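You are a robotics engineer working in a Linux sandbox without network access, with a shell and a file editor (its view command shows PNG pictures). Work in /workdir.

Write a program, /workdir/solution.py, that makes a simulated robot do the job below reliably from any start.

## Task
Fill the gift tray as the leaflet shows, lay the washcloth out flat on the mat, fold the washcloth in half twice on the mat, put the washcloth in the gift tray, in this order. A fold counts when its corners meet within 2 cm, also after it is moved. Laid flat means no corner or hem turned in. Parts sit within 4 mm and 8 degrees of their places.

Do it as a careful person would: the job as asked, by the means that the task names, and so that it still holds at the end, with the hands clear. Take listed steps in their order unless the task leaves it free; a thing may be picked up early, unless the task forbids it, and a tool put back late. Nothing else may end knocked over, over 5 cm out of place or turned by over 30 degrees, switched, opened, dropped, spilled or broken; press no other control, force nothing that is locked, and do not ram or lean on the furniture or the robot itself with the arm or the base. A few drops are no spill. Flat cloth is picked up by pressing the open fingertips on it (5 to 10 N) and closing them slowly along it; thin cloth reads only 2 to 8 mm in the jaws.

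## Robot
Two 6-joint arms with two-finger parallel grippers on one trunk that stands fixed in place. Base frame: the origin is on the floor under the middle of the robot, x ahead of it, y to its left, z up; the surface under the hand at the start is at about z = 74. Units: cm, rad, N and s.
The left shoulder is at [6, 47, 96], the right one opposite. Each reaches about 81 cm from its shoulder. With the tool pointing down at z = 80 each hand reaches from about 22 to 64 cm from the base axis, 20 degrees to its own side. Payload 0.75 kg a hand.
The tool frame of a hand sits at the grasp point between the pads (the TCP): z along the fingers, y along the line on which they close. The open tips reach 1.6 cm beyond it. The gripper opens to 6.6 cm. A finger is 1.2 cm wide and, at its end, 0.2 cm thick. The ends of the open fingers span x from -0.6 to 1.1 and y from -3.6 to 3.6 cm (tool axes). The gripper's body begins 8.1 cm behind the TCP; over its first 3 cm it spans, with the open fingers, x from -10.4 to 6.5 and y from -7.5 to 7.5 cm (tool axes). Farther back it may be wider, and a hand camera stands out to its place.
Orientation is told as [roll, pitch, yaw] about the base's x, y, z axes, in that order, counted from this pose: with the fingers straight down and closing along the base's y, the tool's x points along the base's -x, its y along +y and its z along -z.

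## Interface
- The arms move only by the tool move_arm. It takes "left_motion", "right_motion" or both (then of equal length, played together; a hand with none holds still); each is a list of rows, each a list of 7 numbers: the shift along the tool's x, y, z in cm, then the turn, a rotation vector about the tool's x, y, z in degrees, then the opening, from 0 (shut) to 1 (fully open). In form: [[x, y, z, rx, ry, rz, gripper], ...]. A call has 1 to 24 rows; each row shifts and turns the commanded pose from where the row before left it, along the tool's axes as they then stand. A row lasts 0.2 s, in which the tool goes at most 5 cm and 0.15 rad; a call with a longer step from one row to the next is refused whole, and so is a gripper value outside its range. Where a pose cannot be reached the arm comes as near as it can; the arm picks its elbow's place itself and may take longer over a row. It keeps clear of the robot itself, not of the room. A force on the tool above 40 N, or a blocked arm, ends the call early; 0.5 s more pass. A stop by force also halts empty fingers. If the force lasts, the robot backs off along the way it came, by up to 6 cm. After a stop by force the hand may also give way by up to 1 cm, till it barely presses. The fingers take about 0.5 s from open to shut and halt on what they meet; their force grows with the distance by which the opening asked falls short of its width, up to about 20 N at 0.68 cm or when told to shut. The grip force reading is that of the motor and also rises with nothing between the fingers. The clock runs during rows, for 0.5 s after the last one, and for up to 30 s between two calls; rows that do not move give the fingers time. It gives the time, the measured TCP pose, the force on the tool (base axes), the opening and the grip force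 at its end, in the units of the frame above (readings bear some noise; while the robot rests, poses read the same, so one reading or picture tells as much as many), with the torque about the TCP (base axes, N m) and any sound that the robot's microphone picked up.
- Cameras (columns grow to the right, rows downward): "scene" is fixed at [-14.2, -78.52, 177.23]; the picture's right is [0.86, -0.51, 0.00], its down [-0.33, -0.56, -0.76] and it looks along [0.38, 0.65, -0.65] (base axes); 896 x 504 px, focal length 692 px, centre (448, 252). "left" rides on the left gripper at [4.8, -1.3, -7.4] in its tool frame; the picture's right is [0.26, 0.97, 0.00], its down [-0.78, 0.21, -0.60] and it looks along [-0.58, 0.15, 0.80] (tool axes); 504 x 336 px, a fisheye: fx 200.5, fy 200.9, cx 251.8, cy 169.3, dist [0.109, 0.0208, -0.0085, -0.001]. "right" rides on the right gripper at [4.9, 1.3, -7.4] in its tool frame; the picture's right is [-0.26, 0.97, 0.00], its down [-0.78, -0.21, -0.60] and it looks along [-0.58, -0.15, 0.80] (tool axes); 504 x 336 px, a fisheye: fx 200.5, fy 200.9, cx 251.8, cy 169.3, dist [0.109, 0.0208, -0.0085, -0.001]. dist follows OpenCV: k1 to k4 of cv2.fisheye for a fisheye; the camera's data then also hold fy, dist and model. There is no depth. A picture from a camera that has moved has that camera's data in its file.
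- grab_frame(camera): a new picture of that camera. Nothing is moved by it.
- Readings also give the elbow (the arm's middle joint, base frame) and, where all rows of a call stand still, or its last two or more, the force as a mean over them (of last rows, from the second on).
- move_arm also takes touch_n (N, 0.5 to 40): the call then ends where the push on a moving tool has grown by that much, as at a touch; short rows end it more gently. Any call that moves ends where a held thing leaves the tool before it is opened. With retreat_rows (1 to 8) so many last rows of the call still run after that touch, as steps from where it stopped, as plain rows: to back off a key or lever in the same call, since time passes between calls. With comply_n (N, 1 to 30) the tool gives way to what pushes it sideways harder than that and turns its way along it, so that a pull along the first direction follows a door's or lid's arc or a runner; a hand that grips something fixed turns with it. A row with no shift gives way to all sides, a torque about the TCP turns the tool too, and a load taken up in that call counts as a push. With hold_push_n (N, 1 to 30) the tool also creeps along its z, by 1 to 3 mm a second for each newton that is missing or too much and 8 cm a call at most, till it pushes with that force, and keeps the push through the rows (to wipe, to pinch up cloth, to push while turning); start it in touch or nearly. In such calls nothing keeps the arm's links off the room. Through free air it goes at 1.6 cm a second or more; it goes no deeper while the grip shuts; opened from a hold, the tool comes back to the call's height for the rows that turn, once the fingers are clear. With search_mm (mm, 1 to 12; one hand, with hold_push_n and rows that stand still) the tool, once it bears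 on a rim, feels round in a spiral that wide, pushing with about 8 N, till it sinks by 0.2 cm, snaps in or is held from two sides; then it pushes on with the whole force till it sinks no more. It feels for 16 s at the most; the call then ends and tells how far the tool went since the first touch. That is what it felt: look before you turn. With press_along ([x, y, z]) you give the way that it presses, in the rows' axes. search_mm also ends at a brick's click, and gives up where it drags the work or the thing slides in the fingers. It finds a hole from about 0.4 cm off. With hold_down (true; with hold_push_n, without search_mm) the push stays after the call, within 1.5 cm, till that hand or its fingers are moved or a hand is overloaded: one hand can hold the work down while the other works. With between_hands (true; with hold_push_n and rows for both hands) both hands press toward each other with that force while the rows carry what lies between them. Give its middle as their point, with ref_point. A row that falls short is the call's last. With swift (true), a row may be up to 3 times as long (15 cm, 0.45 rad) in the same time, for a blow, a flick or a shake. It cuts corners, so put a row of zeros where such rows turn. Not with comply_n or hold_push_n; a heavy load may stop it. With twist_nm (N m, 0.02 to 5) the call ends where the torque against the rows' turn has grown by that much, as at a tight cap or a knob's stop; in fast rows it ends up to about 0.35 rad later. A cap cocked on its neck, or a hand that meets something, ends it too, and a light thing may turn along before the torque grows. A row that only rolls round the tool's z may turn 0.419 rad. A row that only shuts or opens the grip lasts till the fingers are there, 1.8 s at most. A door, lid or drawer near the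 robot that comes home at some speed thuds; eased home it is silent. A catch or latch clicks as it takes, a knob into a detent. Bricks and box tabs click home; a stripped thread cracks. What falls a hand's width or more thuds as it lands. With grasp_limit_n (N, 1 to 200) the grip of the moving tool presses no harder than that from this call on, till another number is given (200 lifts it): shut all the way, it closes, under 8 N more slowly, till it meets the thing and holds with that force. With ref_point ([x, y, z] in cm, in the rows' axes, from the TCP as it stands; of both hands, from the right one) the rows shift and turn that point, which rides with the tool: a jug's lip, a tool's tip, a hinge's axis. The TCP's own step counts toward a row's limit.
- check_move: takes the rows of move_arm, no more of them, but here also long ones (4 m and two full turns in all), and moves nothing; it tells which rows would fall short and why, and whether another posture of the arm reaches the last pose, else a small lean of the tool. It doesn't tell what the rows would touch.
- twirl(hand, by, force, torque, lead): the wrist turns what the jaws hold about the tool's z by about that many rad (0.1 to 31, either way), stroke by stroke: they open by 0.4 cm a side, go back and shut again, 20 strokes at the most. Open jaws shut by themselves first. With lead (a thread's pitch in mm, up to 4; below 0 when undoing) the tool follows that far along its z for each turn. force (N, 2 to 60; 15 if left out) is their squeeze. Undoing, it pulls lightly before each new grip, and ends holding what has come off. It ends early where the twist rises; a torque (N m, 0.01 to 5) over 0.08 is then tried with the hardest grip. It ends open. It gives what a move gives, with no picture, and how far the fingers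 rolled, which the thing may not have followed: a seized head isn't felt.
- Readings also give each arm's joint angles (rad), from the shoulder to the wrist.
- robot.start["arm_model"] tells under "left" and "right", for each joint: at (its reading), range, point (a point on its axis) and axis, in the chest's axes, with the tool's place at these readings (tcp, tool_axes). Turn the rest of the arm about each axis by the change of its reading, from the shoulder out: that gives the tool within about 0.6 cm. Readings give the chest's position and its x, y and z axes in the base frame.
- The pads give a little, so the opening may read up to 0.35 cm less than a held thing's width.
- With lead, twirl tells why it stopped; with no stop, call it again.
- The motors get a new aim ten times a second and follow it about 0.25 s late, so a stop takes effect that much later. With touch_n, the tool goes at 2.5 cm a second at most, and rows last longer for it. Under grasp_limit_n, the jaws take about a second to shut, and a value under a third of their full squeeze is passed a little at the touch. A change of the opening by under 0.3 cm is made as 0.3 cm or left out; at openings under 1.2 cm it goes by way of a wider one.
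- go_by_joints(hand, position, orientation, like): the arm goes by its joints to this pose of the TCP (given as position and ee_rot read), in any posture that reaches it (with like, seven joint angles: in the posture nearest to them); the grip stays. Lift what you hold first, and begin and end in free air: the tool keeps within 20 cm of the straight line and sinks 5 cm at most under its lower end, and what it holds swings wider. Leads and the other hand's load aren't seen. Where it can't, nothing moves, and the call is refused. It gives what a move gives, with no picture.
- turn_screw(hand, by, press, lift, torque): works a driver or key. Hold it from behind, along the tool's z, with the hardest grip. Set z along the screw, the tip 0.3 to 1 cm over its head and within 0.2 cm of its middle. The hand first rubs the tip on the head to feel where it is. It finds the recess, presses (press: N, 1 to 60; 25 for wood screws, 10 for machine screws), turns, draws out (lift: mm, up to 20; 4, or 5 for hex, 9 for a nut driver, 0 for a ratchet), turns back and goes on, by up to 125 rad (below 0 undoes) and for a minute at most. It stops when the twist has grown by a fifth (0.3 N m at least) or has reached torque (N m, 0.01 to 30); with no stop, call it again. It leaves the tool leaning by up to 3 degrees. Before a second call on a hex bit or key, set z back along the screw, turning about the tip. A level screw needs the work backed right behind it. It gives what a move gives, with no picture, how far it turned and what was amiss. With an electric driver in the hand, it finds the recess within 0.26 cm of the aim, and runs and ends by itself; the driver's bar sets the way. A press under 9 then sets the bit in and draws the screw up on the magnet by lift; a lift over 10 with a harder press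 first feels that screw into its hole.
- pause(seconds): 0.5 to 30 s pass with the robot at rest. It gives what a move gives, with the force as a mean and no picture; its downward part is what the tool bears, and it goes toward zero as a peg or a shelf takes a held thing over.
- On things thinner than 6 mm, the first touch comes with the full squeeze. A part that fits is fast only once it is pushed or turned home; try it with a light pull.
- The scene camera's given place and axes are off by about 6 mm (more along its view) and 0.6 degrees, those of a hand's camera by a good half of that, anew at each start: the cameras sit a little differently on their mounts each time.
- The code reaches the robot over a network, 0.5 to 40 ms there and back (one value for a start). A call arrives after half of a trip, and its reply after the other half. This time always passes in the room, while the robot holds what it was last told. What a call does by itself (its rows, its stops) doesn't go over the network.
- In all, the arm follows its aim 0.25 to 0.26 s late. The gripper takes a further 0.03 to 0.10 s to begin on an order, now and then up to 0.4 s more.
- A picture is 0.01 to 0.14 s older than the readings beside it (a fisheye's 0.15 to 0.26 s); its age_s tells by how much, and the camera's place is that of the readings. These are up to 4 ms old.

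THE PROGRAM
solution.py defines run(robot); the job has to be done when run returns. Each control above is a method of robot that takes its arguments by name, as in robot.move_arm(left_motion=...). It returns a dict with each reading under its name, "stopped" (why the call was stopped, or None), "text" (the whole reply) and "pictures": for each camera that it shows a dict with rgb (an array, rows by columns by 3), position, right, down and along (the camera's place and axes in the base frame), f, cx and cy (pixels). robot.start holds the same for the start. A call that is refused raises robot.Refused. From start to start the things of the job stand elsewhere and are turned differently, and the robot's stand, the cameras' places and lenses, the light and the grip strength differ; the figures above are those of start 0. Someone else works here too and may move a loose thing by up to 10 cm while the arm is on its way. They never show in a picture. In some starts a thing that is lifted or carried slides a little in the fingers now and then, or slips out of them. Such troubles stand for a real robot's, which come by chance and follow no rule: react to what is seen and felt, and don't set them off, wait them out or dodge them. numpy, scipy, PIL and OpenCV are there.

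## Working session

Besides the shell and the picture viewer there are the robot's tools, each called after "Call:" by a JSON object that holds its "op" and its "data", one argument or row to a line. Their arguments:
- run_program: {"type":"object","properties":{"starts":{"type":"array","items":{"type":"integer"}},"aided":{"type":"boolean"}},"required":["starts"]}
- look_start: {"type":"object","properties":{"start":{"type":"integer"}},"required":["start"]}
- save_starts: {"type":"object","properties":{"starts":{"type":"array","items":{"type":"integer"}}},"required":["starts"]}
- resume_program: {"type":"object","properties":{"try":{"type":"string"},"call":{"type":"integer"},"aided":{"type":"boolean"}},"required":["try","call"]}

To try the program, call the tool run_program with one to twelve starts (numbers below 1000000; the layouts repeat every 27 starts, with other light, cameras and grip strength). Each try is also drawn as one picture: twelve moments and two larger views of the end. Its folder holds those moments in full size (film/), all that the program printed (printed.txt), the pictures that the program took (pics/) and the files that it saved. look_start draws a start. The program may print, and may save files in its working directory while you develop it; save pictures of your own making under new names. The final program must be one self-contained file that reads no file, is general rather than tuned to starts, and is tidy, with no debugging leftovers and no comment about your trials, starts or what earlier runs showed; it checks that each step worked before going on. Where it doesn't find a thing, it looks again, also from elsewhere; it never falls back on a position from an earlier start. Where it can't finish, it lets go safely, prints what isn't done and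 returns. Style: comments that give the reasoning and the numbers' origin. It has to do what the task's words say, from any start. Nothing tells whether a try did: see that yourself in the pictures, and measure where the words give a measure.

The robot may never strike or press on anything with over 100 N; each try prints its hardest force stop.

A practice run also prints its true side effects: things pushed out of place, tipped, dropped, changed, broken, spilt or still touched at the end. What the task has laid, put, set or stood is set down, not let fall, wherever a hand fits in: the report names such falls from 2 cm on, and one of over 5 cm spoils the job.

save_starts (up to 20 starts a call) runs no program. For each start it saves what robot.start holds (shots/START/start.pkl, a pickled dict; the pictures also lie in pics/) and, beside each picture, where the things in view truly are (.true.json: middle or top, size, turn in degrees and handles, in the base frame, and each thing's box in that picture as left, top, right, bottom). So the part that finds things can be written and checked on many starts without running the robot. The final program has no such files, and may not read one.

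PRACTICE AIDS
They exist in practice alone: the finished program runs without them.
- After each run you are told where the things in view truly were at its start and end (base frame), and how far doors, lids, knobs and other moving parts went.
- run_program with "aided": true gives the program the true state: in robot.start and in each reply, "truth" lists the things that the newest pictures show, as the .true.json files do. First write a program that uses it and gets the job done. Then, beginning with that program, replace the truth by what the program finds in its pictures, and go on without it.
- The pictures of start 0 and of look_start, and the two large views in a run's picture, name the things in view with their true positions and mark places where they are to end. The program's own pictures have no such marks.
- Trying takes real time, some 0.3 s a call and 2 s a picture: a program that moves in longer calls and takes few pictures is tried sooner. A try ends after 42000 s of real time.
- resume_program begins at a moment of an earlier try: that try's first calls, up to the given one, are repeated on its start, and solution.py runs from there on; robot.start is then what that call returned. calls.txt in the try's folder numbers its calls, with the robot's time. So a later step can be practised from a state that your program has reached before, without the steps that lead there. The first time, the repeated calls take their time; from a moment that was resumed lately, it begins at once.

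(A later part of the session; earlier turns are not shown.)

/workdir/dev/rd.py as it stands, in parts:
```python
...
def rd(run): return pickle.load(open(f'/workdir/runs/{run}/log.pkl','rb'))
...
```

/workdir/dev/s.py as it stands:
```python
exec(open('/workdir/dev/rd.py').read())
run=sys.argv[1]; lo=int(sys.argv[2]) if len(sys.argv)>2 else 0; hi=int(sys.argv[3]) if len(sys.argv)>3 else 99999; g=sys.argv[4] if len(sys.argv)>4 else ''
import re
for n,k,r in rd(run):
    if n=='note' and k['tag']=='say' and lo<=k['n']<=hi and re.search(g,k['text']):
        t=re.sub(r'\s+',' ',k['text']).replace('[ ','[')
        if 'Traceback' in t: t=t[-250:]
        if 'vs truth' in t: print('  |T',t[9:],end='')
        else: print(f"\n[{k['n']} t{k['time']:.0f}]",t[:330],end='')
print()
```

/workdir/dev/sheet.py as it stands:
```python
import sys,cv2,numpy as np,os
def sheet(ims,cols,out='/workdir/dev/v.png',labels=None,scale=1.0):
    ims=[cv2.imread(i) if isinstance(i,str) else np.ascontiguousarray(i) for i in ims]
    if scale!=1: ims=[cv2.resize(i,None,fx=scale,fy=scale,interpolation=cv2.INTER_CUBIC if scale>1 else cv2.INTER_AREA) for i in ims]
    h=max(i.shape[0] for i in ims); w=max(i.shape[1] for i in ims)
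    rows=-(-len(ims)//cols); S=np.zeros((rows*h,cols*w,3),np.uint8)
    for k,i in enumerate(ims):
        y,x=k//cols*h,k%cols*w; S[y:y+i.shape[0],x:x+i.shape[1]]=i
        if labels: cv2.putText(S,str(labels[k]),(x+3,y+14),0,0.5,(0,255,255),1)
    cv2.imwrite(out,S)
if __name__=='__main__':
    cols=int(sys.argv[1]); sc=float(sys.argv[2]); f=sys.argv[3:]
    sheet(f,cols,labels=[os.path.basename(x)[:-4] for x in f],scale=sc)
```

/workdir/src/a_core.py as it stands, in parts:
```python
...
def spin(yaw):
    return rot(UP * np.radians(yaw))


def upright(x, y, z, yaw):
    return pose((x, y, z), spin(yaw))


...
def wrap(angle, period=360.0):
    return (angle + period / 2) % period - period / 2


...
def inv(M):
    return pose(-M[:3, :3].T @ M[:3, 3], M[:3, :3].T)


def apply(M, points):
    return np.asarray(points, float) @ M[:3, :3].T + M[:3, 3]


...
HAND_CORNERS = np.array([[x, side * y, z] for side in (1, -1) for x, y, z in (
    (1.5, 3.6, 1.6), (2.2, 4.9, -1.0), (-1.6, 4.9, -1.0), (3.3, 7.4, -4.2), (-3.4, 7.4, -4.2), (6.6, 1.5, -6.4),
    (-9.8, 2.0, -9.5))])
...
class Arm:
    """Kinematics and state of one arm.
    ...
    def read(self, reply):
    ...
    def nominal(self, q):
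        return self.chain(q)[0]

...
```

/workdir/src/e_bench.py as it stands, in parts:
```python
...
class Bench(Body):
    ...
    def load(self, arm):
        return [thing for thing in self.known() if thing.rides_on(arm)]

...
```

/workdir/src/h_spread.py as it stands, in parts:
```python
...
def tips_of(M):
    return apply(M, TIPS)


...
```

```bash
cd /workdir; cat dev/t_e13.py | head -40; python3 dev/t_nud.py 024 2>&1 | cut -c1-200 | head -70
```

```text
exec(open('/workdir/dev/rd.py').read())
def gaps(C): return cdist(C[:,:2],C[:,:2]).max()
for run in sys.argv[1:]:
    log=rd(run); print('==',run); order=None; way=out=None
    for n,k,r in log:
        if n!='note': continue
        t=f"[{k['n']} t{k['time']:.0f}]"
        if k['tag']=='say' and any(k['text'].startswith(w) for w in('LOST','UNFOLD','STOP','SHORT','size','wall','Trace','no nudge','one hand','pair')) and k['time']>60: print(t,k['text'][:110])
        if k['tag']!='state': continue
        C=k['C']
        if k['name']=='FLAT': print(t,'FLAT',k['open'])
        if k['name']=='inspect':
            order=k['order']; ax=k['axes']; loc=(C[order]-k['point'])@ax; st=k['stage']
            own=loc[[0,3]] if st==0 else loc[[1,2]] if st==1 else loc[[1,2,3,0]]
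            if st: way,out=ax[:,0],ax[:,1]
            print(t,'insp',st,(own-own.max(0)*(1,1,0)).round(1).tolist(),'gap %.2f'%gaps(own),'res',np.array([Layers.misses(own[None],s)[0].mean() for s in k['sights']]))
        if k['name']=='judged':
            print(t,'   odds %.2f'%k['odds'],[k['guess'][s].round(1).tolist() for s in sorted(k['stages'])[-1:] if s>1] or [k['guess'][s].round(1).tolist() for s in(1,0)])
        if k['name'] in('lifted','cshut','chang'): print(t,k['name'],'w',k['w'],'lean',k['lean'])
        if k['name'] in('released','cdone'): print(t,k['name'],'gap %.2f'%gaps(C))
280 PK c 0 z 1.5  1.5 cmd [ 0.8 -0. ] act [ 0.5 -0. ] | OB,IB,IT,OT [[0.2, 0.3], [0.2, 0.1], [0.1, 0.2], [0.1, 0.2]] gap 1.8>1.9
280 PK c 0 z 2.3  2.0 cmd [ 0.8 -0. ] act [0.7 0.2] | OB,IB,IT,OT [[0.3, 0.1], [0.3, 0.0], [0.3, 0.0], [0.3, 0.1]] gap 1.7>1.7
280 PK c 1 z 1.0  1.4 cmd [1.1 0.2] act [0.8 0.3] | OB,IB,IT,OT [[0.9, 0.3], [0.9, 0.4], [1.0, 0.3], [0.9, 0.3]] gap 1.9>1.9
280 PK c 1 z 1.6  1.7 cmd [0.9 0.6] act [0.8 0.3] | OB,IB,IT,OT [[0.9, 0.3], [0.8, 0.3], [0.9, 0.3], [0.8, 0.4]] gap 1.7>1.7
280 PK c 1 z 0.4 P 1.3 cmd [1.2 0.3] act [1.6 0.1] | OB,IB,IT,OT [[0.4, -0.2], [0.4, -0.2], [0.3, -0.3], [0.6, -0.7]] gap 1.9>1.7
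280 c 2.5 z 0.1  [0.5 0.6] cmd [-0.4  0.8] act [-0.2  0.4] | was [ 0.8 -2.2] press [ 0.  -0.1] shift [-0.   0.1] total [-0.   0.1] s 1.5>1.5 low [-0.4 -0.2]
283 c 2.5 z 0.1  [0.6 0.7] cmd [0.  0.8] act [-0.   0.3] | was [ 1.1 -1.9] press [-0.1 -0.1] shift [0. 0.] total [-0.1 -0. ] s 1.4>1.4 low [-0.1  0.1]
283 c 2.5 z 0.1  [0.7 0.8] cmd [-0.9  0.4] act [-0.4  0.5] | was [ 2.2 -1.6] press [0.1 0.2] shift [0.  0.1] total [0.2 0.3] s 1.6>1.5 low [-1.3  0.3]
296 c 2.5 z 0.1  [0.6 0.7] cmd [-0.3  0.8] act [-0.1  0.6] | was [ 1.5 -2. ] press [-0.1  0.1] shift [-0.  -0.1] total [-0.1  0.1] s 1.2>1.2 low [-0.1  0.4]
296 c 2.5 z 0.1  [0.6 0.8] cmd [-0.5 -0. ] act [-0.1  0.4] | was [ 0.8 -1.3] press [ 0.  -0.2] shift [-0.   0.1] total [-0.  0.] s 1.1>1.1 low [-0.1  0.1]
271 c 2.5 z 0.6  [0.8 0.7] cmd [-0.1  0.7] act [0.1 0.6] | was [ 1.3 -1.8] press [-0.1 -0.2] shift [0.  0.2] total [-0.2  0. ] s 1.1>1.1 low [ 0.3 -0.1]
271 c 2.5 z 0.6  [0.7 1.1] cmd [-0.3 -1.1] act [-0.1 -0.5] | was [1.2 0.2] press [-0.  0.] shift [ 0.  -0.2] total [-0.  -0.1] s -0.0>0.0 low [ 0.1 -0.3]
280 c 2.5 z 0.6  [0.7 0.6] cmd [-0.6 -0.2] act [-0.4 -0. ] | was [ 1.7 -0.9] press [-0.  0.] shift [-0.  0.] total [-0.   0.1] s 1.0>1.0 low [-0.8 -0. ]
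280 c 2.5 z 0.6  [0.8 0.6] cmd [0.3 1. ] act [0.3 0.5] | was [ 0.9 -2.1] press [0. 0.] shift [0. 0.] total [0.  0.1] s 1.6>1.6 low [-0.3  0. ]
282 c 2.5 z 0.6  [0.8 0.7] cmd [0.1 1.3] act [0.3 1. ] | was [ 1.1 -2.5] press [-0.  -0.1] shift [0.  0.2] total [-0.   0.1] s 1.5>1.5 low [0.2 0.4]
283 c 2.5 z 0.6  [0.7 0.8] cmd [0.4 1.8] act [0.5 1.4] | was [ 0.8 -2. ] press [0. 0.] shift [0.1 0.1] total [0.1 0.1] s 1.5>1.5 low [-0.3  0.9]
283 c 2.5 z 0.6  [0.9 0.8] cmd [0.2 0.8] act [0.1 0.4] | was [ 1.  -1.9] press [ 0.  -0.1] shift [0.1 0.1] total [ 0.1 -0. ] s 1.5>1.6 low [-0.4  0.1]
293 c 2.5 z 0.6  [0.7 0.7] cmd [1.3 1.8] act [1.2 1.6] | was [ 0.6 -2.1] press [ 0.  -0.1] shift [-0.1 -0. ] total [ 0. -0.] s 1.6>1.6 low [1.  1.6]
296 c 2.5 z 0.6  [0.9 0.6] cmd [0.2 1.7] act [0.4 1.5] | was [ 1.1 -1.8] press [-0.1 -0.1] shift [0.  0.1] total [ 0.  -0.1] s 1.1>1.1 low [0.1 0.6]
296 c 2.5 z 0.6  [0.8 0.6] cmd [0.2 0.6] act [0.  0.2] | was [ 0.9 -1.7] press [ 0.  -0.2] shift [0. 0.] total [ 0.  -0.1] s 1.4>1.5 low [0. 0.]
296 c 2.5 z 0.6  [0.9 0.7] cmd [0.3 0.3] act [0.7 0.3] | was [ 0.7 -1.3] press [ 0.  -0.1] shift [-0.   0.1] total [-0. -0.] s 1.2>1.1 low [ 0.3 -0.5]
271 c 2.5 z 1.2  [0.9 1.1] cmd [-0.3  0.6] act [-0.4  0.5] | was [ 1.5 -1.8] press [ 0.  -0.1] shift [-0.2  0. ] total [-0.2  0. ] s 1.1>1.1 low [0.  0.1]
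280 c 2.5 z 1.2  [1.2 0.9] cmd [0.4 1. ] act [0.2 0.7] | was [ 0.8 -2.1] press [0. 0.] shift [ 0. -0.] total [ 0. -0.] s 1.5>1.6 low [0.  0.1]
283 c 2.5 z 1.2  [1.1 0.9] cmd [-0.6  0.5] act [-0.7  0.3] | was [ 1. -2.] press [ 0.  -0.1] shift [-0.2  0.1] total [-0.2  0. ] s 1.4>1.4 low [-0.3  0. ]
283 c 2.5 z 1.2  [1.2 1.2] cmd [0.1 0.9] act [0.2 0.8] | was [ 1.1 -2. ] press [0. 0.] shift [0.  0.1] total [0.  0.1] s 1.5>1.5 low [0.1 0.5]
296 c 2.5 z 1.2  [0.9 1. ] cmd [-1.   0.4] act [-0.9  0.4] | was [ 1.4 -1.9] press [0. 0.] shift [-0.4  0. ] total [-0.4  0. ] s 1.2>1.1 low [-0.4  0. ]
296 c 2.5 z 1.2  [0.9 0.9] cmd [0.2 0.3] act [0.  0.2] | was [ 0.8 -1.3] press [0. 0.] shift [0. 0.] total [ 0. -0.] s 1.1>1.1 low [0.  0.1]
280 c 4.0 z 0.9  [1.  0.8] cmd [ 0.1 -0.1] act [ 0.3 -0.1] | was [ 1.  -0.8] press [0.  0.1] shift [-0.  -0.1] total [0.  0.1] s 1.5>1.5 low [ 0.3 -0.3]
283 c 4.0 z 0.9  [1.1 0.8] cmd [-0.   0.8] act [0.3 0.4] | was [ 1.2 -1.9] press [0. 0.] shift [-0.   0.1] total [-0.1  0.1] s 1.4>1.5 low [0.4 0.2]
283 c 4.0 z 0.9  [1.  0.9] cmd [-0.8  0.6] act [-0.6  0.4] | was [ 2.1 -1.8] press [0.  0.1] shift [0.1 0.1] total [0.1 0.1] s 1.7>1.7 low [-0.8  0.3]
296 c 4.0 z 0.9  [0.9 0.7] cmd [1.3 1.7] act [1.4 1.5] | was [ 0.7 -2. ] press [0. 0.] shift [0.1 0.1] total [0.2 0.1] s 1.0>1.0 low [0.6 1. ]
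280 c 10 z 0.1  [0.5 0.5] cmd [0.4 1. ] act [0.  0.3] | was [ 0.8 -2.1] press [-0.1 -0.3] shift [0.  0.1] total [ 0.  -0.1] s 1.5>1.5 low [0.5 0.8]
283 c 10 z 0.1  [0.6 0.6] cmd [0.9 1.5] act [0.1 0.6] | was [ 1.1 -1.8] press [ 0.  -0.1] shift [ 0. -0.] total [ 0.  -0.1] s 1.5>1.4 low [0.7 1. ]
283 c 10 z 0.1  [0.5 0.6] cmd [-1.6  0.2] act [-1.8 -0.1] | was [ 2.2 -1.7] press [-0.1  0.1] shift [-0.1 -0.1] total [0.  0.1] s 1.7>1.6 low [-2.  0.]
296 c 10 z 0.1  [0.5 0.5] cmd [0.2 0.8] act [ 0. -0.] | was [ 0.9 -1.9] press [-0.1 -0.1] shift [0.  0.1] total [-0.1 -0. ] s 1.0>1.0 low [0.2 0.4]
296 c 10 z 0.1  [0.5 0.5] cmd [0.1 0.2] act [-0.3  0. ] | was [ 0.9 -1.3] press [-0.1 -0.1] shift [-0.  0.] total [-0.1  0. ] s 1.1>1.1 low [-0.1  0.3]
271 c 10 z 0.6  [0.8 0.6] cmd [-0.9  0.4] act [-0.8  0. ] | was [ 1.3 -1.8] press [ 0.1 -0.2] shift [-0.2  0.1] total [-0. -0.] s 1.1>1.1 low [-0.7  0.2]
280 c 10 z 0.6  [0.6 0.6] cmd [0.5 1.8] act [0.  1.1] | was [ 0.8 -2.1] press [-0.1 -0.1] shift [0.  0.1] total [ 0.1 -0. ] s 1.6>1.6 low [-0.1  1.2]
282 c 10 z 0.6  [0.7 0.6] cmd [0.1 1.7] act [0.  1.1] | was [ 1.2 -2.6] press [-0.1 -0. ] shift [-0.1 -0. ] total [-0.1  0.1] s 1.4>1.5 low [0.2 1.4]
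283 c 10 z 0.6  [0.7 0.7] cmd [0.3 0.9] act [-0.   0.2] | was [ 0.8 -2. ] press [ 0.  -0.1] shift [0.  0.1] total [ 0. -0.] s 1.4>1.5 low [0.2 0.3]
283 c 10 z 0.6  [0.7 0.7] cmd [0.2 1.7] act [-0.1  1. ] | was [ 1.1 -1.9] press [-0.1 -0. ] shift [0.1 0. ] total [-0.1 -0. ] s 1.5>1.5 low [0.  1.3]
296 c 10 z 0.6  [0.7 0.7] cmd [0.1 0.8] act [-0.   0.2] | was [ 1.  -1.9] press [0. 0.] shift [ 0. -0.] total [0.1 0.1] s 1.1>1.1 low [0.2 0.3]
296 c 10 z 0.6  [0.6 0.6] cmd [0.3 1.3] act [0.  0.7] | was [ 0.8 -1.3] press [-0.1  0. ] shift [0.1 0. ] total [-0.1  0. ] s 1.1>1.2 low [0.2 0.9]
280 c 11 z -0.1 P [0.4 0.4] cmd [1.1 1.7] act [1.2 1.5] | was [ 0.9 -2. ] press [-0.3  0. ] shift [0.4 1. ] total [0.1 1.2] s 1.6>1.5 low [0.3 0.7]
283 c 11 z -0.1 P [0.5 0.6] cmd [0.2 0.8] act [0.2 0.5] | was [ 0.9 -1.9] press [-0.1 -0.1] shift [-0.6 -0.2] total [-0.  -0.2] s 1.5>1.5 low [0.6 0.2]
283 c 11 z -0.1 P [0.5 0.6] cmd [1.  1.6] act [1.3 1.9] | was [ 1.1 -1.9] press [-0.1 -0.1] shift [ 0.6 -0.3] total [1.  0.1] s 1.6>1.7 low [0.7 0.8]
296 c 11 z -0.1 P [0.5 0.5] cmd [0.1 0.8] act [0.4 0.7] | was [ 1.1 -1.9] press [-0.2  0. ] shift [-0.8 -0. ] total [-0.4 -0.1] s 1.1>1.0 low [0.7 0.3]
```

```bash
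cd /workdir; python3 - <<'E'
exec(open('/workdir/dev/rd.py').read())
for run in ('024_start280','024_start283','024_start296','024_start271'):
    log=rd(run)
    for n,k,r in log:
        if n=='note' and k['tag']=='state' and k['name']=='nudge' and k['pinch'] and k['kind']=='strip':
            C=k['C'][k['order']]; near=k['near']; far='left' if near=='right' else 'right'
            print(run[-3:],k['n'],k['phase'][:5],'tipz',[round(k['tips'][h][2]-74.2,2) for h in (near,far)],'Fz',[k['F'][h][2] for h in (near,far)],'w',[k['w'][h] for h in (near,far)],'a',((C[3]-C[0])@np.c_[k['way'],k['out']]).round(1),'b',((C[2]-C[1])@np.c_[k['way'],k['out']]).round(1),'z',(C[:,2]-74.2).round(1))
E
python3 - <<'E'
exec(open('/workdir/dev/rd.py').read())
import re
for run in sorted(glob.glob('/workdir/runs/02[45]_start*')):
    log=rd(run.split('/')[-1]); unf=False
    for n,k,r in log:
        if n=='note' and k['tag']=='say':
            if k['text'].startswith('UNFOLD'): unf=2
            elif k['text'].startswith('pinch') and unf: print(run[-3:],re.sub(r'\s+',' ',k['text'])); unf-=1
E
```

```text
280 157 befor tipz [np.float64(4.9), np.float64(4.73)] Fz [np.float64(-1.4), np.float64(-1.5)] w [2.38, 2.38] a [0.9 1.7] b [ 1.1 -0.8] z [0.3 0.3 1.9 0.4]
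280 158 press tipz [np.float64(0.43), np.float64(0.43)] Fz [np.float64(11.5), np.float64(13.4)] w [2.38, 2.38] a [0.9 1.7] b [ 1.1 -0.8] z [0.3 0.3 1.8 0.5]
280 159 shut tipz [np.float64(0.39), np.float64(0.38)] Fz [np.float64(13.0), np.float64(10.1)] w [0.55, 0.0] a [0.7 1.8] b [ 1.  -0.9] z [0.3 0.3 1.7 0.3]
280 277 befor tipz [np.float64(5.13), np.float64(5.11)] Fz [np.float64(-1.5), np.float64(-1.1)] w [2.38, 2.38] a [1.5 0.9] b [ 1.8 -2. ] z [0.5 0.3 0.7 1.1]
280 278 press tipz [np.float64(0.44), np.float64(0.44)] Fz [np.float64(12.7), np.float64(11.9)] w [2.38, 2.38] a [1.5 0.6] b [ 1.5 -2. ] z [0.6 0.3 1.5 2. ]
280 279 shut tipz [np.float64(0.39), np.float64(0.42)] Fz [np.float64(12.1), np.float64(11.1)] w [0.0, 0.35] a [1.4 1. ] b [-0.7 -1.6] z [0.7 0.3 1.  1.4]
280 280 shift tipz [np.float64(0.86), np.float64(0.87)] Fz [np.float64(0.5), np.float64(1.4)] w [0.0, 0.35] a [1.6 1. ] b [-0.5 -1. ] z [0.5 0.3 1.6 1.3]
280 282 done tipz [np.float64(6.08), np.float64(6.24)] Fz [np.float64(-1.7), np.float64(-1.8)] w [2.41, 2.44] a [1.6 1. ] b [ 1.3 -0.8] z [0.5 0.3 0.7 1.1]
283 205 befor tipz [np.float64(5.17), np.float64(5.43)] Fz [np.float64(-0.7), np.float64(-0.7)] w [2.39, 2.39] a [1.4 0.9] b [ 1.6 -1.9] z [0.3 0.7 1.4 0.8]
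283 206 press tipz [np.float64(0.54), np.float64(0.57)] Fz [np.float64(16.8), np.float64(10.3)] w [2.41, 2.39] a [1.3 0.9] b [ 1.4 -2. ] z [0.3 0.7 1.5 0.8]
283 207 shut tipz [np.float64(0.5), np.float64(0.49)] Fz [np.float64(15.3), np.float64(11.1)] w [0.35, 0.13] a [2.2 0.3] b [ 1.4 -2.4] z [0.3 0.7 1.4 0.9]
283 208 shift tipz [np.float64(0.78), np.float64(0.85)] Fz [np.float64(2.1), np.float64(1.6)] w [0.34, 0.06] a [2.9 0.3] b [ 1.6 -2.2] z [0.3 0.8 1.4 0.9]
283 210 done tipz [np.float64(6.02), np.float64(6.1)] Fz [np.float64(-1.2), np.float64(-1.2)] w [2.44, 2.37] a [1.5 0.9] b [ 1.5 -2.1] z [0.3 0.7 1.4 0.8]
283 321 befor tipz [np.float64(5.03), np.float64(4.98)] Fz [np.float64(-2.0), np.float64(-1.4)] w [2.37, 2.39] a [1.5 1.1] b [ 1.7 -1.9] z [0.3 0.6 1.5 1.4]
283 322 press tipz [np.float64(0.54), np.float64(0.55)] Fz [np.float64(14.2), np.float64(11.2)] w [2.37, 2.39] a [1.3 1. ] b [ 1.5 -2. ] z [0.3 0.6 1.8 1.5]
283 323 shut tipz [np.float64(0.52), np.float64(0.59)] Fz [np.float64(12.7), np.float64(10.9)] w [0.43, 0.85] a [1.2 0.4] b [ 0.2 -2.9] z [0.3 0.6 3.3 1.3]
283 324 shift tipz [np.float64(0.97), np.float64(1.35)] Fz [np.float64(1.2), np.float64(7.8)] w [0.34, 0.24] a [3.6 1.6] b [ 0.5 -2.3] z [0.3 0.5 2.8 1.3]
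283 326 done tipz [np.float64(6.18), np.float64(6.0)] Fz [np.float64(-0.7), np.float64(-1.8)] w [2.44, 2.44] a [1.8 2.1] b [ 1.6 -1.8] z [0.3 0.6 1.5 0.9]
296 279 befor tipz [np.float64(5.08), np.float64(5.22)] Fz [np.float64(0.1), np.float64(-0.5)] w [2.39, 2.39] a [1.2 1.1] b [ 1.  -1.9] z [0.3 0.4 0.3 1. ]
296 280 press tipz [np.float64(0.51), np.float64(0.5)] Fz [np.float64(18.1), np.float64(9.1)] w [2.39, 2.39] a [1.1 0.9] b [ 1.1 -1.9] z [0.3 0.4 0.4 0.9]
296 281 shut tipz [np.float64(0.49), np.float64(0.42)] Fz [np.float64(17.4), np.float64(8.7)] w [0.62, 0.0] a [1.1 0.4] b [ 0.9 -1.9] z [0.3 0.3 0.3 0.8]
296 282 shift tipz [np.float64(0.67), np.float64(0.78)] Fz [np.float64(4.1), np.float64(1.5)] w [0.35, 0.0] a [1.6 0.1] b [ 1.  -1.9] z [0.3 0.3 0.3 0.9]
296 284 done tipz [np.float64(5.94), np.float64(5.91)] Fz [np.float64(-1.7), np.float64(-1.1)] w [2.35, 2.39] a [0.9 0.7] b [ 1. -2.] z [0.3 0.3 0.3 0.9]
296 372 befor tipz [np.float64(5.02), np.float64(4.4)] Fz [np.float64(-1.0), np.float64(-1.5)] w [2.39, 2.39] a [1.5 0.9] b [ 1.5 -1.8] z [0.3 0.3 0.8 0.5]
296 373 press tipz [np.float64(0.51), np.float64(0.55)] Fz [np.float64(15.6), np.float64(6.7)] w [2.39, 2.39] a [1.5 0.8] b [ 1.4 -1.9] z [0.3 0.3 1.2 0.6]
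296 374 shut tipz [np.float64(0.49), np.float64(0.46)] Fz [np.float64(15.9), np.float64(6.0)] w [0.5, 0.0] a [1.3 1. ] b [ 1.3 -1.8] z [0.3 0.3 0.7 0.6]
296 471 befor tipz [np.float64(5.2), np.float64(5.03)] Fz [np.float64(-0.2), np.float64(-1.0)] w [2.38, 2.38] a [1.1 0.7] b [ 1.1 -1.3] z [0.3 0.6 0.6 0.8]
296 472 press tipz [np.float64(0.49), np.float64(0.44)] Fz [np.float64(21.5), np.float64(12.4)] w [2.39, 2.38] a [1.1 0.7] b [ 1.  -1.3] z [0.4 0.6 0.7 1. ]
296 473 shut tipz [np.float64(0.49), np.float64(0.41)] Fz [np.float64(18.8), np.float64(10.7)] w [0.66, 0.0] a [1.7 0.2] b [ 0.8 -1.3] z [0.4 0.6 0.6 1. ]
271 167 befor tipz [np.float64(4.94), np.float64(4.9)] Fz [np.float64(-1.6), np.float64(-0.3)] w [2.39, 2.39] a [0.8 1.1] b [ 1.5 -1.8] z [0.3 0.3 0.5 0.8]
271 168 press tipz [np.float64(0.42), np.float64(0.53)] Fz [np.float64(15.1), np.float64(11.5)] w [2.39, 2.39] a [0.9 1.1] b [ 1.5 -2. ] z [0.3 0.3 1.3 1. ]
271 169 shut tipz [np.float64(0.37), np.float64(0.49)] Fz [np.float64(14.7), np.float64(11.6)] w [0.76, 0.34] a [0.3 0.1] b [ 1.1 -2.1] z [0.3 0.3 1.9 1.6]
271 362 befor tipz [np.float64(4.84), np.float64(4.58)] Fz [np.float64(0.6), np.float64(0.8)] w [2.42, 2.44] a [0.7 1.6] b [ 0.9 -0.7] z [0.3 0.3 0.8 1. ]
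271 363 press tipz [np.float64(0.41), np.float64(0.56)] Fz [np.float64(15.6), np.float64(8.6)] w [2.44, 2.44] a [0.7 1.5] b [ 0.8 -0.7] z [0.3 0.3 0.7 1.1]
271 364 shut tipz [np.float64(0.36), np.float64(0.56)] Fz [np.float64(12.4), np.float64(7.4)] w [0.0, 0.0] a [0.5 1.3] b [ 0.7 -0.5] z [0.3 0.3 0.8 1. ]
271 517 befor tipz [np.float64(4.74), np.float64(4.48)] Fz [np.float64(-1.6), np.float64(-0.6)] w [2.39, 2.39] a [0.1 1.2] b [-0.1  0.1] z [0.3 0.3 0.9 0.3]
271 518 press tipz [np.float64(0.4), np.float64(0.53)] Fz [np.float64(15.7), np.float64(11.9)] w [2.42, 2.39] a [0.1 0.9] b [-0.  -0.3] z [0.4 0.3 0.9 0.5]
271 519 shut tipz [np.float64(0.41), np.float64(0.56)] Fz [np.float64(10.3), np.float64(12.2)] w [0.27, 0.65] a [0.3 0.9] b [ 0.1 -1. ] z [0.3 0.3 0.8 0.3]
271 pinch left off [ 0.22 -0.25 0.06] F [-2.8 1.9 12. ] w 0.8 lean 0
271 pinch right off [ 0.32 0.35 -0.09] F [ 0.4 -1. 13. ] w 0.67 lean 0
271 pinch left off [ 0.3 -0.15 0.09] F [-0.2 3.3 11.3] w 0.38 lean 0
271 pinch right off [ 0.23 0.1 -0.12] F [-2.2 -3.1 15.5] w 0.73 lean 0
280 pinch left off [-0. -0.21 -0.05] F [-1.9 2. 10.9] w 0.61 lean 0
280 pinch right off [-0.07 -0.03 -0.08] F [-3.9 -5. 18.2] w 0.78 lean 0
280 pinch left off [ 0.28 -0.28 0.04] F [-0.7 2.9 14. ] w 0.35 lean 0
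280 pinch left off [ 0.35 -0.16 -0.06] F [-2.9 3.3 8.9] w 0.26 lean 0
282 pinch right off [ 0.21 0.36 -0. ] F [-5.3 -5.2 23.1] w 0.54 lean 0
282 pinch left off [-0.13 0.06 -0.06] F [-1.6 2.5 13.1] w 0.76 lean 0
283 pinch left off [ 0.05 -0.31 0.04] F [-5.3 4.3 19.8] w 0.64 lean 0
283 pinch right off [0.31 0.28 0.07] F [-0.6 -2.7 10.4] w 0.48 lean 0
283 pinch right off [-0.03 0.17 0.14] F [-2. -2.8 12.6] w 0.41 lean 0
283 pinch left off [ 0.13 -0.03 0.16] F [-3.7 3.2 12.1] w 0.32 lean 0
291 pinch right off [-0.07 -0.35 -0.01] F [-8.4 3.1 23.8] w 0.84 lean 0
291 pinch right off [-0.26 0.63 -0.04] F [-3.4 -3.9 12.4] w 0.24 lean 12
293 pinch left off [-0. 0.09 -0.02] F [-3.1 4.5 18.4] w 0.63 lean 0
293 pinch right off [0.23 0.18 0.03] F [ 0.4 -2.9 10.2] w 0.4 lean 0
296 pinch right off [0.22 0.11 0.01] F [-3.5 -5.8 22. ] w 0.36 lean 0
296 pinch left off [ 0.13 -0.35 -0.01] F [-1. 1.8 11.1] w 0.41 lean 0
296 pinch left off [ 0.21 -0.22 -0.02] F [-2.7 2.3 13. ] w 0.64 lean 0
296 pinch right off [-0.02 0.08 -0. ] F [-4.5 -2.7 18.8] w 0.63 lean 0
307 pinch left off [ 0.08 -0.26 0.07] F [-2.5 5. 15.5] w 0.41 lean 0
307 pinch left off [ 0.24 -0.12 -0.1 ] F [-0.6 4.5 11.9] w 0.28 lean 0
307 pinch right off [ 0.2 0.04 -0.11] F [-3.8 -3.4 14.2] w 0.39 lean 0
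314 pinch left off [ 0.25 -0.53 0.07] F [-4.3 5.1 11.2] w 0.64 lean 0
314 pinch left off [ 0.36 -0.2 -0.15] F [-1.2 3.3 10.4] w 0.29 lean 18
```

```bash
cd /workdir; cat dev/rd.py; python3 - <<'E'
exec(open('/workdir/dev/rd.py').read())
log=rd('024_start291'); last={}
for n,k,r in log:
    for a in r.get('truth') or []:
        last[a['name']+('_g' if 'top' in a else '')]=a
    if n=='note' and k['tag']=='cal': mat=k['mat']
    if n=='note' and k['tag']=='state' and k['name'] in('released','cbefore','claid','cdone'):
        t=last['gift tray']; G=mat@inv(upright(*last['mat_g']['top'],0)); T=G@upright(*t['centre'],t['yaw'])
        print(k['n'],k['name'],apply(inv(T),k['C'])[:,:2].round(1).tolist(),apply(inv(T),k['centre']).round(1),apply(inv(T),k['tip']).round(1), t)
        got=k['name']=='cdone'
    if n=='note' and k['tag']=='outline' and 'got' in dir() and got:
        P=apply(inv(T),k['points']); print('outline',k['first'],k['n'],P.min(0),P.max(0)); got=False
E
```

```text
import sys,pickle,glob; sys.path.insert(0,'/workdir/dev')
import os,time
SRC=sorted(glob.glob('/workdir/src/[a-y]_*.py'))
exec(''.join(open(f).read() for f in SRC))
from sheet import sheet
np.set_printoptions(precision=2,suppress=True,linewidth=200)
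def rd(run): return pickle.load(open(f'/workdir/runs/{run}/log.pkl','rb'))
def calls(log): return [e for e in log if e[0] not in ('note','start')]
def tdict(tr): return {a['name']+('_goal' if 'top' in a and a['name']=='gift tray' else ''):a for a in tr or []}
def views(log, final=True, only=None):
    """Views of a log; calibration pictures get the final calibration"""
    st=log[0][2]; arms={h:Arm(h,st) for h in ('left','right')}; out=[]; tr=tdict(st.get('truth'))
    cal=[k for n,k,r in log if n=='note' and k['tag']=='cal']
    for n,k,r in log:
        if r.get('truth'): tr={**tr,**tdict(r['truth'])}
        if n=='grab_frame': pic=r['pictures'][k['camera']]
        if n=='note' and k['tag']=='view' and (only is None or k['n'] in only):
            a=arms[k['arm']]; a.q=k['q']; a.errors=k['errors']; a.mounts=k['mounts']; a.width=k['width']
            if final and cal and k['n']<=cal[0]['n']: a.errors=cal[0]['errors'][a.name]; a.mounts=cal[0]['mounts'][a.name]
            v=View(pic,a.tool@a.mount(),a); v.balance(k['colour']); v.truth=tr; v.n=k['n']; v.width=a.width; out.append(v)
    return out
def bgr(v): return np.uint8(v.rgb[:,:,::-1]).copy()
def TPv(v,name): a=v.truth[name]; return upright(*a['centre'],a.get('yaw',0))
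def rectify(v,F,xr,yr,res,z=0):
    X,Y=np.meshgrid(np.arange(xr[0],xr[1],res),np.arange(yr[1],yr[0],-res))
    uv=v.project(apply(F,np.stack([X,Y,np.full_like(X,z)],-1))).astype(np.float32)
    return cv2.remap(bgr(v),uv[...,0],uv[...,1],cv2.INTER_CUBIC)
def says(run, grep=''):
    for n,k,r in rd(run):
        if n=='note' and k['tag']=='say' and grep in k['text']: print(f"[{k['n']} t{k['time']:.0f}]",k['text'])
def shots(log):
    """(call number, camera, picture, scene tag)"""
    out=[]; n=0
    for i,(nm,k,r) in enumerate(log):
        if nm in('note','start'): continue
        n+=1
        if nm=='grab_frame':
            nx=log[i+1][1] if i+1<len(log) else {}
            out.append((n,k['camera'],r['pictures'][k['camera']],nx.get('name','')))
    return out
def crop(p,P,half=130):
    C=inv(camera_pose(p)); c=apply(C,P); u=np.array([p['cx'],p['cy']])+p['f']*c[:2]/c[2]; h=int(half*140/c[2])
    im=cv2.getRectSubPix(np.ascontiguousarray(p['rgb'][:,:,::-1]),(3*h,2*h),tuple(map(float,u))); return cv2.resize(im,(504,336),interpolation=cv2.INTER_CUBIC)
def film(run,lo=0,hi=9999,cams=('scene','left','right'),cols=5,scale=0.75,P=(40,0,85),half=130,out='/workdir/dev/v.png',show=True):
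    S=[s for s in shots(rd(run)) if lo<=s[0]<=hi and s[1] in cams]
    ims=[crop(p,P,half) if c=='scene' else p['rgb'][:,:,::-1] for n,c,p,t in S]; lab=[f'{run[-2:]} {n} {c[0]} {t}' for n,c,p,t in S]
    if show: sheet(ims,cols,labels=lab,scale=scale,out=out)
    return ims,lab
TN={'tray':'gift tray','insert':'wooden insert','candle':'lavender candle','bottle':'bath salts bottle','lip balm':'lip balm','soap':'honey soap','card':'gift card','card rest':'card rest'}
SHAPES=[TRAY,INSERT,CANDLE,BOTTLE,BALM,SOAP,CARD,REST]
def calG(log):
    cal=[k for n,k,r in log if n=='note' and k['tag']=='cal'][0]
    for n,k,r in log:
        t=tdict(r.get('truth'))
        if 'mat' in t: return cal['mat']@inv(upright(*t['mat']['top'],0))
def truepose(tr,sh,G):
    a=tr[TN[sh.name]]; return G@upright(*a['centre'],a['yaw'])@pose((0,0,-a['size'][2]/2))
403 released [[-5.4, 58.9], [-5.5, 56.4], [-5.4, 57.4], [-6.3, 58.2]] [-0.3 50.3  0.3] [-1.6 54.4 11.3] {'name': 'gift tray', 'centre': [44.4, -50.3, 75.2], 'size': [21.2, 27.6, 2.4], 'yaw': 7.0, 'tilt': 0, 'foot_top_z': [74.0, 76.4]}
433 cbefore [[-5.4, 58.9], [-5.5, 56.4], [-5.4, 57.4], [-6.3, 58.2]] [-0.3 50.3  0.3] [-5.4 58.9 11. ] {'name': 'gift tray', 'centre': [44.4, -50.3, 75.2], 'size': [21.2, 27.6, 2.4], 'yaw': 7.0, 'tilt': 0, 'foot_top_z': [74.0, 76.4]}
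445 claid [[-5.2, -11.0], [-4.1, -10.1], [-3.1, -9.9], [-3.9, -10.8]] [ 0.5 -4.3  0.9] [-2.3 -9.   0.7] {'name': 'gift tray', 'centre': [44.4, -50.3, 75.2], 'size': [21.2, 27.6, 2.4], 'yaw': 7.0, 'tilt': 0, 'foot_top_z': [74.0, 76.4]}
447 cdone [[-6.3, -10.7], [-5.6, -11.2], [-3.5, -11.0], [-4.5, -11.8]] [ 0.5 -3.6  0.8] [ -2.2 -10.   11. ] {'name': 'gift tray', 'centre': [44.5, -51.5, 75.2], 'size': [21.2, 27.6, 2.4], 'yaw': 7.0, 'tilt': 0, 'foot_top_z': [74.0, 76.4]}
outline 448 455 [ -6.73 -12.51  -0.75] [10.37  5.39 -0.75]
```

```bash
cd /workdir; cat > dev/t_pose.py <<'E'
exec(open('/workdir/dev/rd.py').read())
for f in sorted(sum([glob.glob(f'/workdir/runs/{r}*/log.pkl') for r in sys.argv[1:]],[])):
    log=pickle.load(open(f,'rb')); want=False; tool=None
    for n,k,r in log:
        if n=='move_arm': rot_=r['right_ee_rot']
        if n!='note': continue
        if k['tag']=='state' and k['name']=='inspect' and k['stage']==2: ax=k['axes']; pt=k['point']
        if k['tag']=='state' and k['name']=='cshut': w=k['w']; y0=rot_[2]
        if k['tag']=='state' and k['name']=='claid': tip=k['tip']; A=spin(np.degrees(rot_[2]-y0))@ax if 'tray' in dir() or abs(rot_[2]-y0)>0.3 else ax
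        if k['tag']=='state' and k['name']=='cdone': want=True; C=k['C']; cen=k['centre']
        if k['tag']=='outline' and want:
            want=False; P=(k['points']-tip)@A; (cx,cy),(a,b),ang=cv2.minAreaRect(np.float32(P[:,:2]))
            print(f.split('/')[-2],'w',w,'rect mid',np.round((cx,cy),1),'size',np.round((a,b),1),'ang',round(wrap(ang,90),1),'ext',P[:,:2].min(0).round(1),P[:,:2].max(0).round(1),'com',((cen-tip)@A)[:2].round(1),'corner',((C.mean(0)-tip)@A)[:2].round(1),'hand',np.linalg.det(A).round())
E
python3 dev/t_pose.py 024 025; python3 dev/s.py 024_start283 0 9999 'SHORT|STOP|LOST' | cut -c1-250
```

```text
024_start280 w 1.07 rect mid [-3.1 -4.1] size [15.1 15.6] ang 8.6 ext [-11.2 -12.6] [5.2 4.4] com [-3.4 -3.8] corner [2.4 4.1] hand 1.0
024_start291 w 1.02 rect mid [-3.  -4.2] size [16.1 15. ] ang 16.6 ext [-12.6 -13.3] [4.5 4.7] com [-2.7 -4.3] corner [2.7 3.4] hand 1.0
025_start307 w 1.08 rect mid [-2.4 -5.3] size [15.  15.7] ang 17.8 ext [-11.1 -14.4] [6.5 3.4] com [-2.7 -5.1] corner [2.  2.9] hand 1.0
025_start310 w 0.95 rect mid [-2.4 -4. ] size [14.7 16.6] ang 11.2 ext [ -9.  -13.3] [5.7 5. ] com [-2.3 -4.2] corner [2.3 4.3] hand -1.0
025_start314 w 1.31 rect mid [-2.6 -6. ] size [15.  15.6] ang 24.9 ext [-11.6 -15.1] [6.7 3. ] com [-2.7 -5.5] corner [1.3 2.6] hand 1.0

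[415 t645] SHORT ["right hand out of reach, approached as far as the arm can: row 1 (row 1: the arm would meet the robot's body; short by 0.3 cm and 0.07 rad)"]
[417 t647] SHORT ["right hand out of reach, approached as far as the arm can: row 1 (row 1: the arm would meet the robot's body; short by 1.5 cm and 0.07 rad)"]
[417 t647] LOST a hand was stopped on its way
```

```bash
cd /workdir; python3 - <<'E'
exec(open('/workdir/dev/rd.py').read())
for run,lo,hi in (('024_start283',409,417),('025_start307',124,125),('025_start307',155,156),('025_start314',188,189)):
    log=rd(run); n=0; st=log[0][2]; arms={h:Arm(h,st) for h in ('left','right')}
    cal=[k for nm,k,r in log if nm=='note' and k['tag']=='cal'][0]
    for nm,k,r in log:
        if nm in('note','start'): continue
        n+=1
        if lo<=n<=hi and nm=='move_arm':
            h='right' if run[:3]=='024' else 'left'; a=arms[h]; a.errors=cal['errors'][h]; a.read(r); N=a.nominal(a.q)
            print(run,n,r[h+'_position'],r[h+'_ee_rot'],r[h+'_joint angles'],'true tips',tips_of(a.tool).round(1),'minx true',apply(a.tool,HAND_CORNERS)[:,0].min().round(1),'nominal',apply(N,HAND_CORNERS)[:,0].min().round(1),'SHORT' if 'out of reach' in r['text'] else '')
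E
```

```text
024_start283 411 [28.36, 0.56, 79.14] [-0.239, -0.044, 1.29] [1.22, 0.77, 0.0, 1.319, -0.279, 1.011, 0.08] true tips [28.7 -1.3 77.7] minx true 19.8 nominal 19.6 
024_start283 412 [28.28, 0.56, 78.07] [-0.236, -0.038, 1.286] [1.22, 0.791, 0.0, 1.319, -0.278, 0.997, 0.086] true tips [28.6 -1.3 76.7] minx true 19.7 nominal 19.5 
024_start283 413 [28.38, 0.78, 76.23] [-0.234, -0.044, 1.286] [1.22, 0.831, 0.0, 1.311, -0.283, 0.962, 0.094] true tips [28.7 -1.1 74.8] minx true 19.8 nominal 19.6 
024_start283 414 [28.64, 1.07, 76.22] [-0.312, -0.063, 1.293] [1.244, 0.836, 0.0, 1.318, -0.384, 0.948, 0.18] true tips [29.2 -0.8 74.8] minx true 20.0 nominal 19.7 
024_start283 415 [28.81, 0.93, 76.26] [-0.323, -0.058, 1.299] [1.244, 0.836, 0.0, 1.318, -0.396, 0.951, 0.182] true tips [29.4 -1.  74.9] minx true 20.1 nominal 19.9 SHORT
024_start283 416 [28.83, 1.06, 76.45] [-0.325, -0.063, 1.298] [1.246, 0.833, 0.0, 1.318, -0.398, 0.949, 0.183] true tips [29.4 -0.9 75.1] minx true 20.2 nominal 19.9 
024_start283 417 [28.83, 1.06, 76.46] [-0.325, -0.063, 1.298] [1.246, 0.833, 0.0, 1.318, -0.398, 0.951, 0.183] true tips [29.4 -0.9 75.1] minx true 20.2 nominal 19.9 SHORT
025_start307 124 [24.24, 7.94, 89.22] [1.029, 0.121, -1.582] [1.543, 0.457, 0.0, 1.881, -1.145, 1.23, 0.564] true tips [25.6  6.8 89.3] minx true 14.6 nominal 15.0 
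025_start307 125 [28.52, 8.01, 85.5] [1.046, 0.11, -1.574] [1.44, 0.557, 0.0, 1.88, -1.26, 1.138, 0.651] true tips [29.9  6.8 85.6] minx true 18.8 nominal 19.3 SHORT
025_start307 155 [21.58, 7.77, 89.19] [0.949, 0.12, -1.599] [1.588, 0.429, 0.0, 1.874, -1.045, 1.223, 0.515] true tips [23.   6.8 89.1] minx true 12.2 nominal 12.4 
025_start307 156 [27.06, 8.26, 85.42] [0.964, 0.114, -1.59] [1.456, 0.517, 0.0, 1.897, -1.176, 1.1, 0.592] true tips [28.5  7.2 85.3] minx true 17.6 nominal 17.9 SHORT
025_start314 188 [24.06, 8.58, 89.1] [1.091, 0.053, -1.609] [1.562, 0.44, 0.0, 1.969, -1.248, 1.208, 0.714] true tips [26.   9.5 89. ] minx true 14.9 nominal 14.3 
025_start314 189 [26.88, 8.73, 86.66] [1.1, 0.047, -1.609] [1.491, 0.504, 0.0, 1.974, -1.335, 1.15, 0.782] true tips [28.8  9.6 86.6] minx true 17.6 nominal 17.1 SHORT
```

```bash
cd /workdir; python3 - <<'E'
exec(open('/workdir/dev/rd.py').read())
for f in sorted(glob.glob('/workdir/runs/02[45]*/log.pkl')):
    log=pickle.load(open(f,'rb'))
    for n,k,r in log:
        if n=='note' and k['tag']=='cal': mat=k['mat'][:2,3]
        if n=='note' and k['tag']=='state' and k['name'] in('fold1','cbefore','cshut'):
            print(f.split('/')[-2],mat.round(1),k['name'],k['C'][:,0].round(1),k['C'][:,1].round(1),k.get('tip',np.zeros(1)).round(1))
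E
```

```text
024_start271 [44.2 -6.6] fold1 [31.5 30.  31.9 30.1] [-21.5 -20.6   8.9   7.5] [0.]
024_start271 [44.2 -6.6] fold1 [31.7 30.  31.6 31. ] [  8.7 -20.4 -21.1   7.8] [0.]
024_start271 [44.2 -6.6] fold1 [31.  32.3 31.1 30.8] [  8.3 -21.2 -21.2   8.2] [0.]
024_start280 [39.2 -5.8] fold1 [31.2 32.7 31.  32.1] [  7.4 -21.9 -20.9   8.5] [0.]
024_start280 [39.2 -5.8] fold1 [31.2 30.4 31.7 29.6] [-22.1 -20.6   8.6   7.1] [0.]
024_start280 [39.2 -5.8] cbefore [27.8 27.2 27.8 27.1] [5.5 6.1 7.  5.6] [29.   7.5 86.3]
024_start280 [39.2 -5.8] cshut [28.7 27.8 27.4 28.5] [6.1 6.6 7.3 5.3] [30.1  4.1 75.1]
024_start282 [ 49.7 -12.1] fold1 [34.5 33.2 34.5 32. ] [-24.3 -23.    6.1   4.7] [0.]
024_start283 [44.1  3.4] fold1 [30.8 32.1 29.3 31.2] [20.8 22.3 -6.7 -8. ] [0.]
024_start283 [44.1  3.4] fold1 [30.4 31.5 29.3 31.3] [20.6 22.1 -6.7 -8.2] [0.]
024_start283 [44.1  3.4] cbefore [26.  28.  25.8 26.8] [-3.2 -3.4 -2.9 -4.7] [28.6 -1.4 85.9]
024_start283 [44.1  3.4] cshut [27.2 28.8 28.1 27.4] [-2.6 -2.8 -3.  -4.1] [29.4 -0.9 75.1]
024_start291 [44.  -6.1] fold1 [32.1 32.4 30.6 29.5] [  9.1   6.5 -20.7 -19.6] [0.]
024_start291 [44.  -6.1] cbefore [31.6 31.8 31.7 30.8] [7.4 4.9 5.9 6.6] [31.6  7.4 86.2]
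024_start291 [44.  -6.1] cshut [32.  33.  32.6 31.8] [7.8 6.  6.1 6.6] [33.3  4.5 75.3]
024_start293 [39.8  9.5] fold1 [30.8 30.1 32.  29.8] [21.6 19.8 -8.8 -7.4] [0.]
024_start296 [44.6 -5.9] fold1 [29.6 32.2 30.2 31.1] [-20.    8.6   7.6 -21.3] [0.]
024_start296 [44.6 -5.9] fold1 [31.2 30.4 32.  30.2] [-21.9   7.5   9.  -20.5] [0.]
024_start296 [44.6 -5.9] fold1 [29.5 31.9 30.7 30.4] [-20.    9.2   8.2 -21.1] [0.]
025_start307 [39.2 -5.7] fold1 [29.5 30.8 30.3 31.8] [  7.6 -21.5 -20.6   8.5] [0.]
025_start307 [39.2 -5.7] cbefore [29.  30.  29.5 31.3] [5.8 5.4 5.8 6.8] [30.5  6.6 85.7]
025_start307 [39.2 -5.7] cshut [30.5 30.7 30.2 30.8] [6.3 5.6 6.1 7.2] [31.9  4.2 75.3]
025_start307 [39.2 -5.7] fold1 [32.1 32.5 39.5 42.3] [-17.7 -20.6  -2.6  -0.5] [0.]
025_start310 [44.1  3.4] fold1 [30.5 31.  30.7 32.2] [19.8 20.5 -8.7 -9.4] [0.]
025_start310 [44.1  3.4] cbefore [30.8 31.2 30.3 31.9] [-8.3 -7.3 -7.7 -8.3] [32.8 -4.7 85.6]
025_start310 [44.1  3.4] cshut [31.6 32.1 31.7 32.1] [-6.9 -5.6 -6.4 -7.1] [33.4 -3.9 75.2]
025_start314 [38.9 -0.6] fold1 [29.8 31.6 30.4 30.8] [ 10.5  11.4 -18.2 -18.8] [0.]
025_start314 [38.9 -0.6] cbefore [29.3 31.1 30.2 30.5] [8.7 9.4 9.9 8.6] [30.7  9.5 86. ]
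025_start314 [38.9 -0.6] cshut [31.6 31.2 30.3 31.1] [8.5 9.2 9.5 8.3] [32.   7.3 75. ]
025_start314 [38.9 -0.6] fold1 [22.3 26.1 32.9 23.9] [-22.4   5.    1.6 -24.9] [0.]
```

```bash
cd /workdir; python3 - <<'E'
exec(open('/workdir/dev/rd.py').read())
for f in sorted(glob.glob('/workdir/runs/02[2345]*/log.pkl')):
    log=pickle.load(open(f,'rb')); C=[e for e in log if e[0] not in('note','start')]; lastsay=''
    n=0
    for nm,k,r in log:
        if nm=='note':
            if k['tag']=='say' and k['text'][:4]not in('STOP','LOST'): lastsay=k['text'][:12]
            if k['tag']=='state': lastsay=k['name']
            continue
        if nm=='start': continue
        n+=1
        if r.get('stopped') and 'left the tool' in str(r['stopped']):
            h='left' if '(left' in r['stopped'] else 'right'
            pv=[c for c in C[:n-1] if h+'_gripper_width' in c[2]][-1]
            print(f.split('/')[-2],n,r['stopped'][8:30],'w',pv[2][h+'_gripper_width'],'->',r[h+'_gripper_width'],'z',round(r[h+'_position'][2]-75.8,1),'op',round(k[h+'_motion'][0][6],2) if h+'_motion' in k else None,lastsay)
E
```

```text
022_start218 162 in row 8 (left hand):  w 0.34 -> 0.08 z 33.8 op 0.0 pinch left o
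022_start232 269 in row 12 (left hand): w 0.62 -> 0.0 z 3.8 op 0.0 over
022_start234 190 in row 4 (left hand):  w 0.54 -> 0.0 z 7.0 op 0.0 pinch left o
023_start245 345 in row 2 (left hand):  w 3.76 -> 2.08 z 1.0 op 0.3 cpressed
023_start247 201 in row 4 (right hand): w 3.73 -> 1.85 z 0.7 op 0.3 cpressed
023_start258 322 in row 2 (left hand):  w 3.57 -> 2.13 z 0.6 op 0.3 cpressed
023_start262 209 in row 2 (right hand): w 4.39 -> 2.29 z 0.4 op 0.36 cpressed
024_start271 170 in row 8 (left hand):  w 0.34 -> 0.0 z 1.5 op 0.0 nudge
024_start271 365 in row 8 (right hand): w 0.0 -> 0.0 z 1.8 op 0.0 nudge
024_start271 390 in row 1 (right hand): w 0.59 -> 0.0 z 34.2 op 0.0 stretch 25.0
024_start271 520 in row 9 (right hand): w 0.27 -> 0.0 z 1.7 op 0.0 nudge
024_start274 84 in row 5 (right hand): w 5.74 -> 0.0 z 11.1 op 0.0 width 5.74 3
024_start274 106 in row 18 (right hand) w 5.74 -> 0.0 z 12.5 op 0.0 width 5.74 3
024_start280 160 in row 9 (right hand): w 0.55 -> 0.0 z 1.6 op 0.0 nudge
024_start280 370 in row 2 (right hand): w 3.74 -> 2.03 z 0.2 op 0.3 cbefore
024_start282 63 in row 5 (left hand):  w 5.76 -> 0.0 z 3.7 op 0.0 width 5.76 2
024_start282 128 in row 6 (left hand):  w 3.2 -> 0.0 z 3.2 op 0.0 width 3.12 2
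024_start282 347 in row 4 (left hand):  w 0.16 -> 0.06 z 5.1 op 0.0 pinch left o
024_start282 479 in row 8 (left hand):  w 0.72 -> 0.0 z 1.8 op 0.0 nudge
024_start291 438 in row 3 (right hand): w 3.66 -> 1.92 z 1.2 op 0.3 cbefore
024_start293 509 in row 7 (left hand):  w 0.53 -> 0.0 z 1.6 op 0.0 nudge
024_start293 530 in row 5 (right hand): w 0.4 -> 0.0 z 3.5 op 0.0 pinch right 
024_start296 375 in row 7 (right hand): w 0.5 -> 0.0 z 1.6 op 0.0 nudge
024_start296 474 in row 8 (left hand):  w 0.0 -> 0.0 z 1.7 op 0.0 nudge
025_start299 46 in row 5 (left hand):  w 3.12 -> 0.2 z 8.1 op 0.0 width 3.12 2
025_start299 138 in row 10 (right hand) w 5.76 -> 0.0 z 12.4 op 0.0 width 5.76 2
025_start301 61 in row 1 (left hand):  w 5.81 -> 0.0 z 3.5 op None width 5.75 3
025_start308 155 in row 22 (right hand) w 0.44 -> 0.0 z 15.7 op 0.0 cannot b30
025_start310 460 in row 1 (right hand): w 3.72 -> 2.02 z 0.4 op 0.3 cbefore
025_start314 117 in row 1 (left hand):  w 0.29 -> 0.0 z 34.6 op 0.0 stretch 28.1
025_start314 396 in row 5 (left hand):  w 0.22 -> 0.0 z 14.8 op 0.0 CHOSEN ('b45
```

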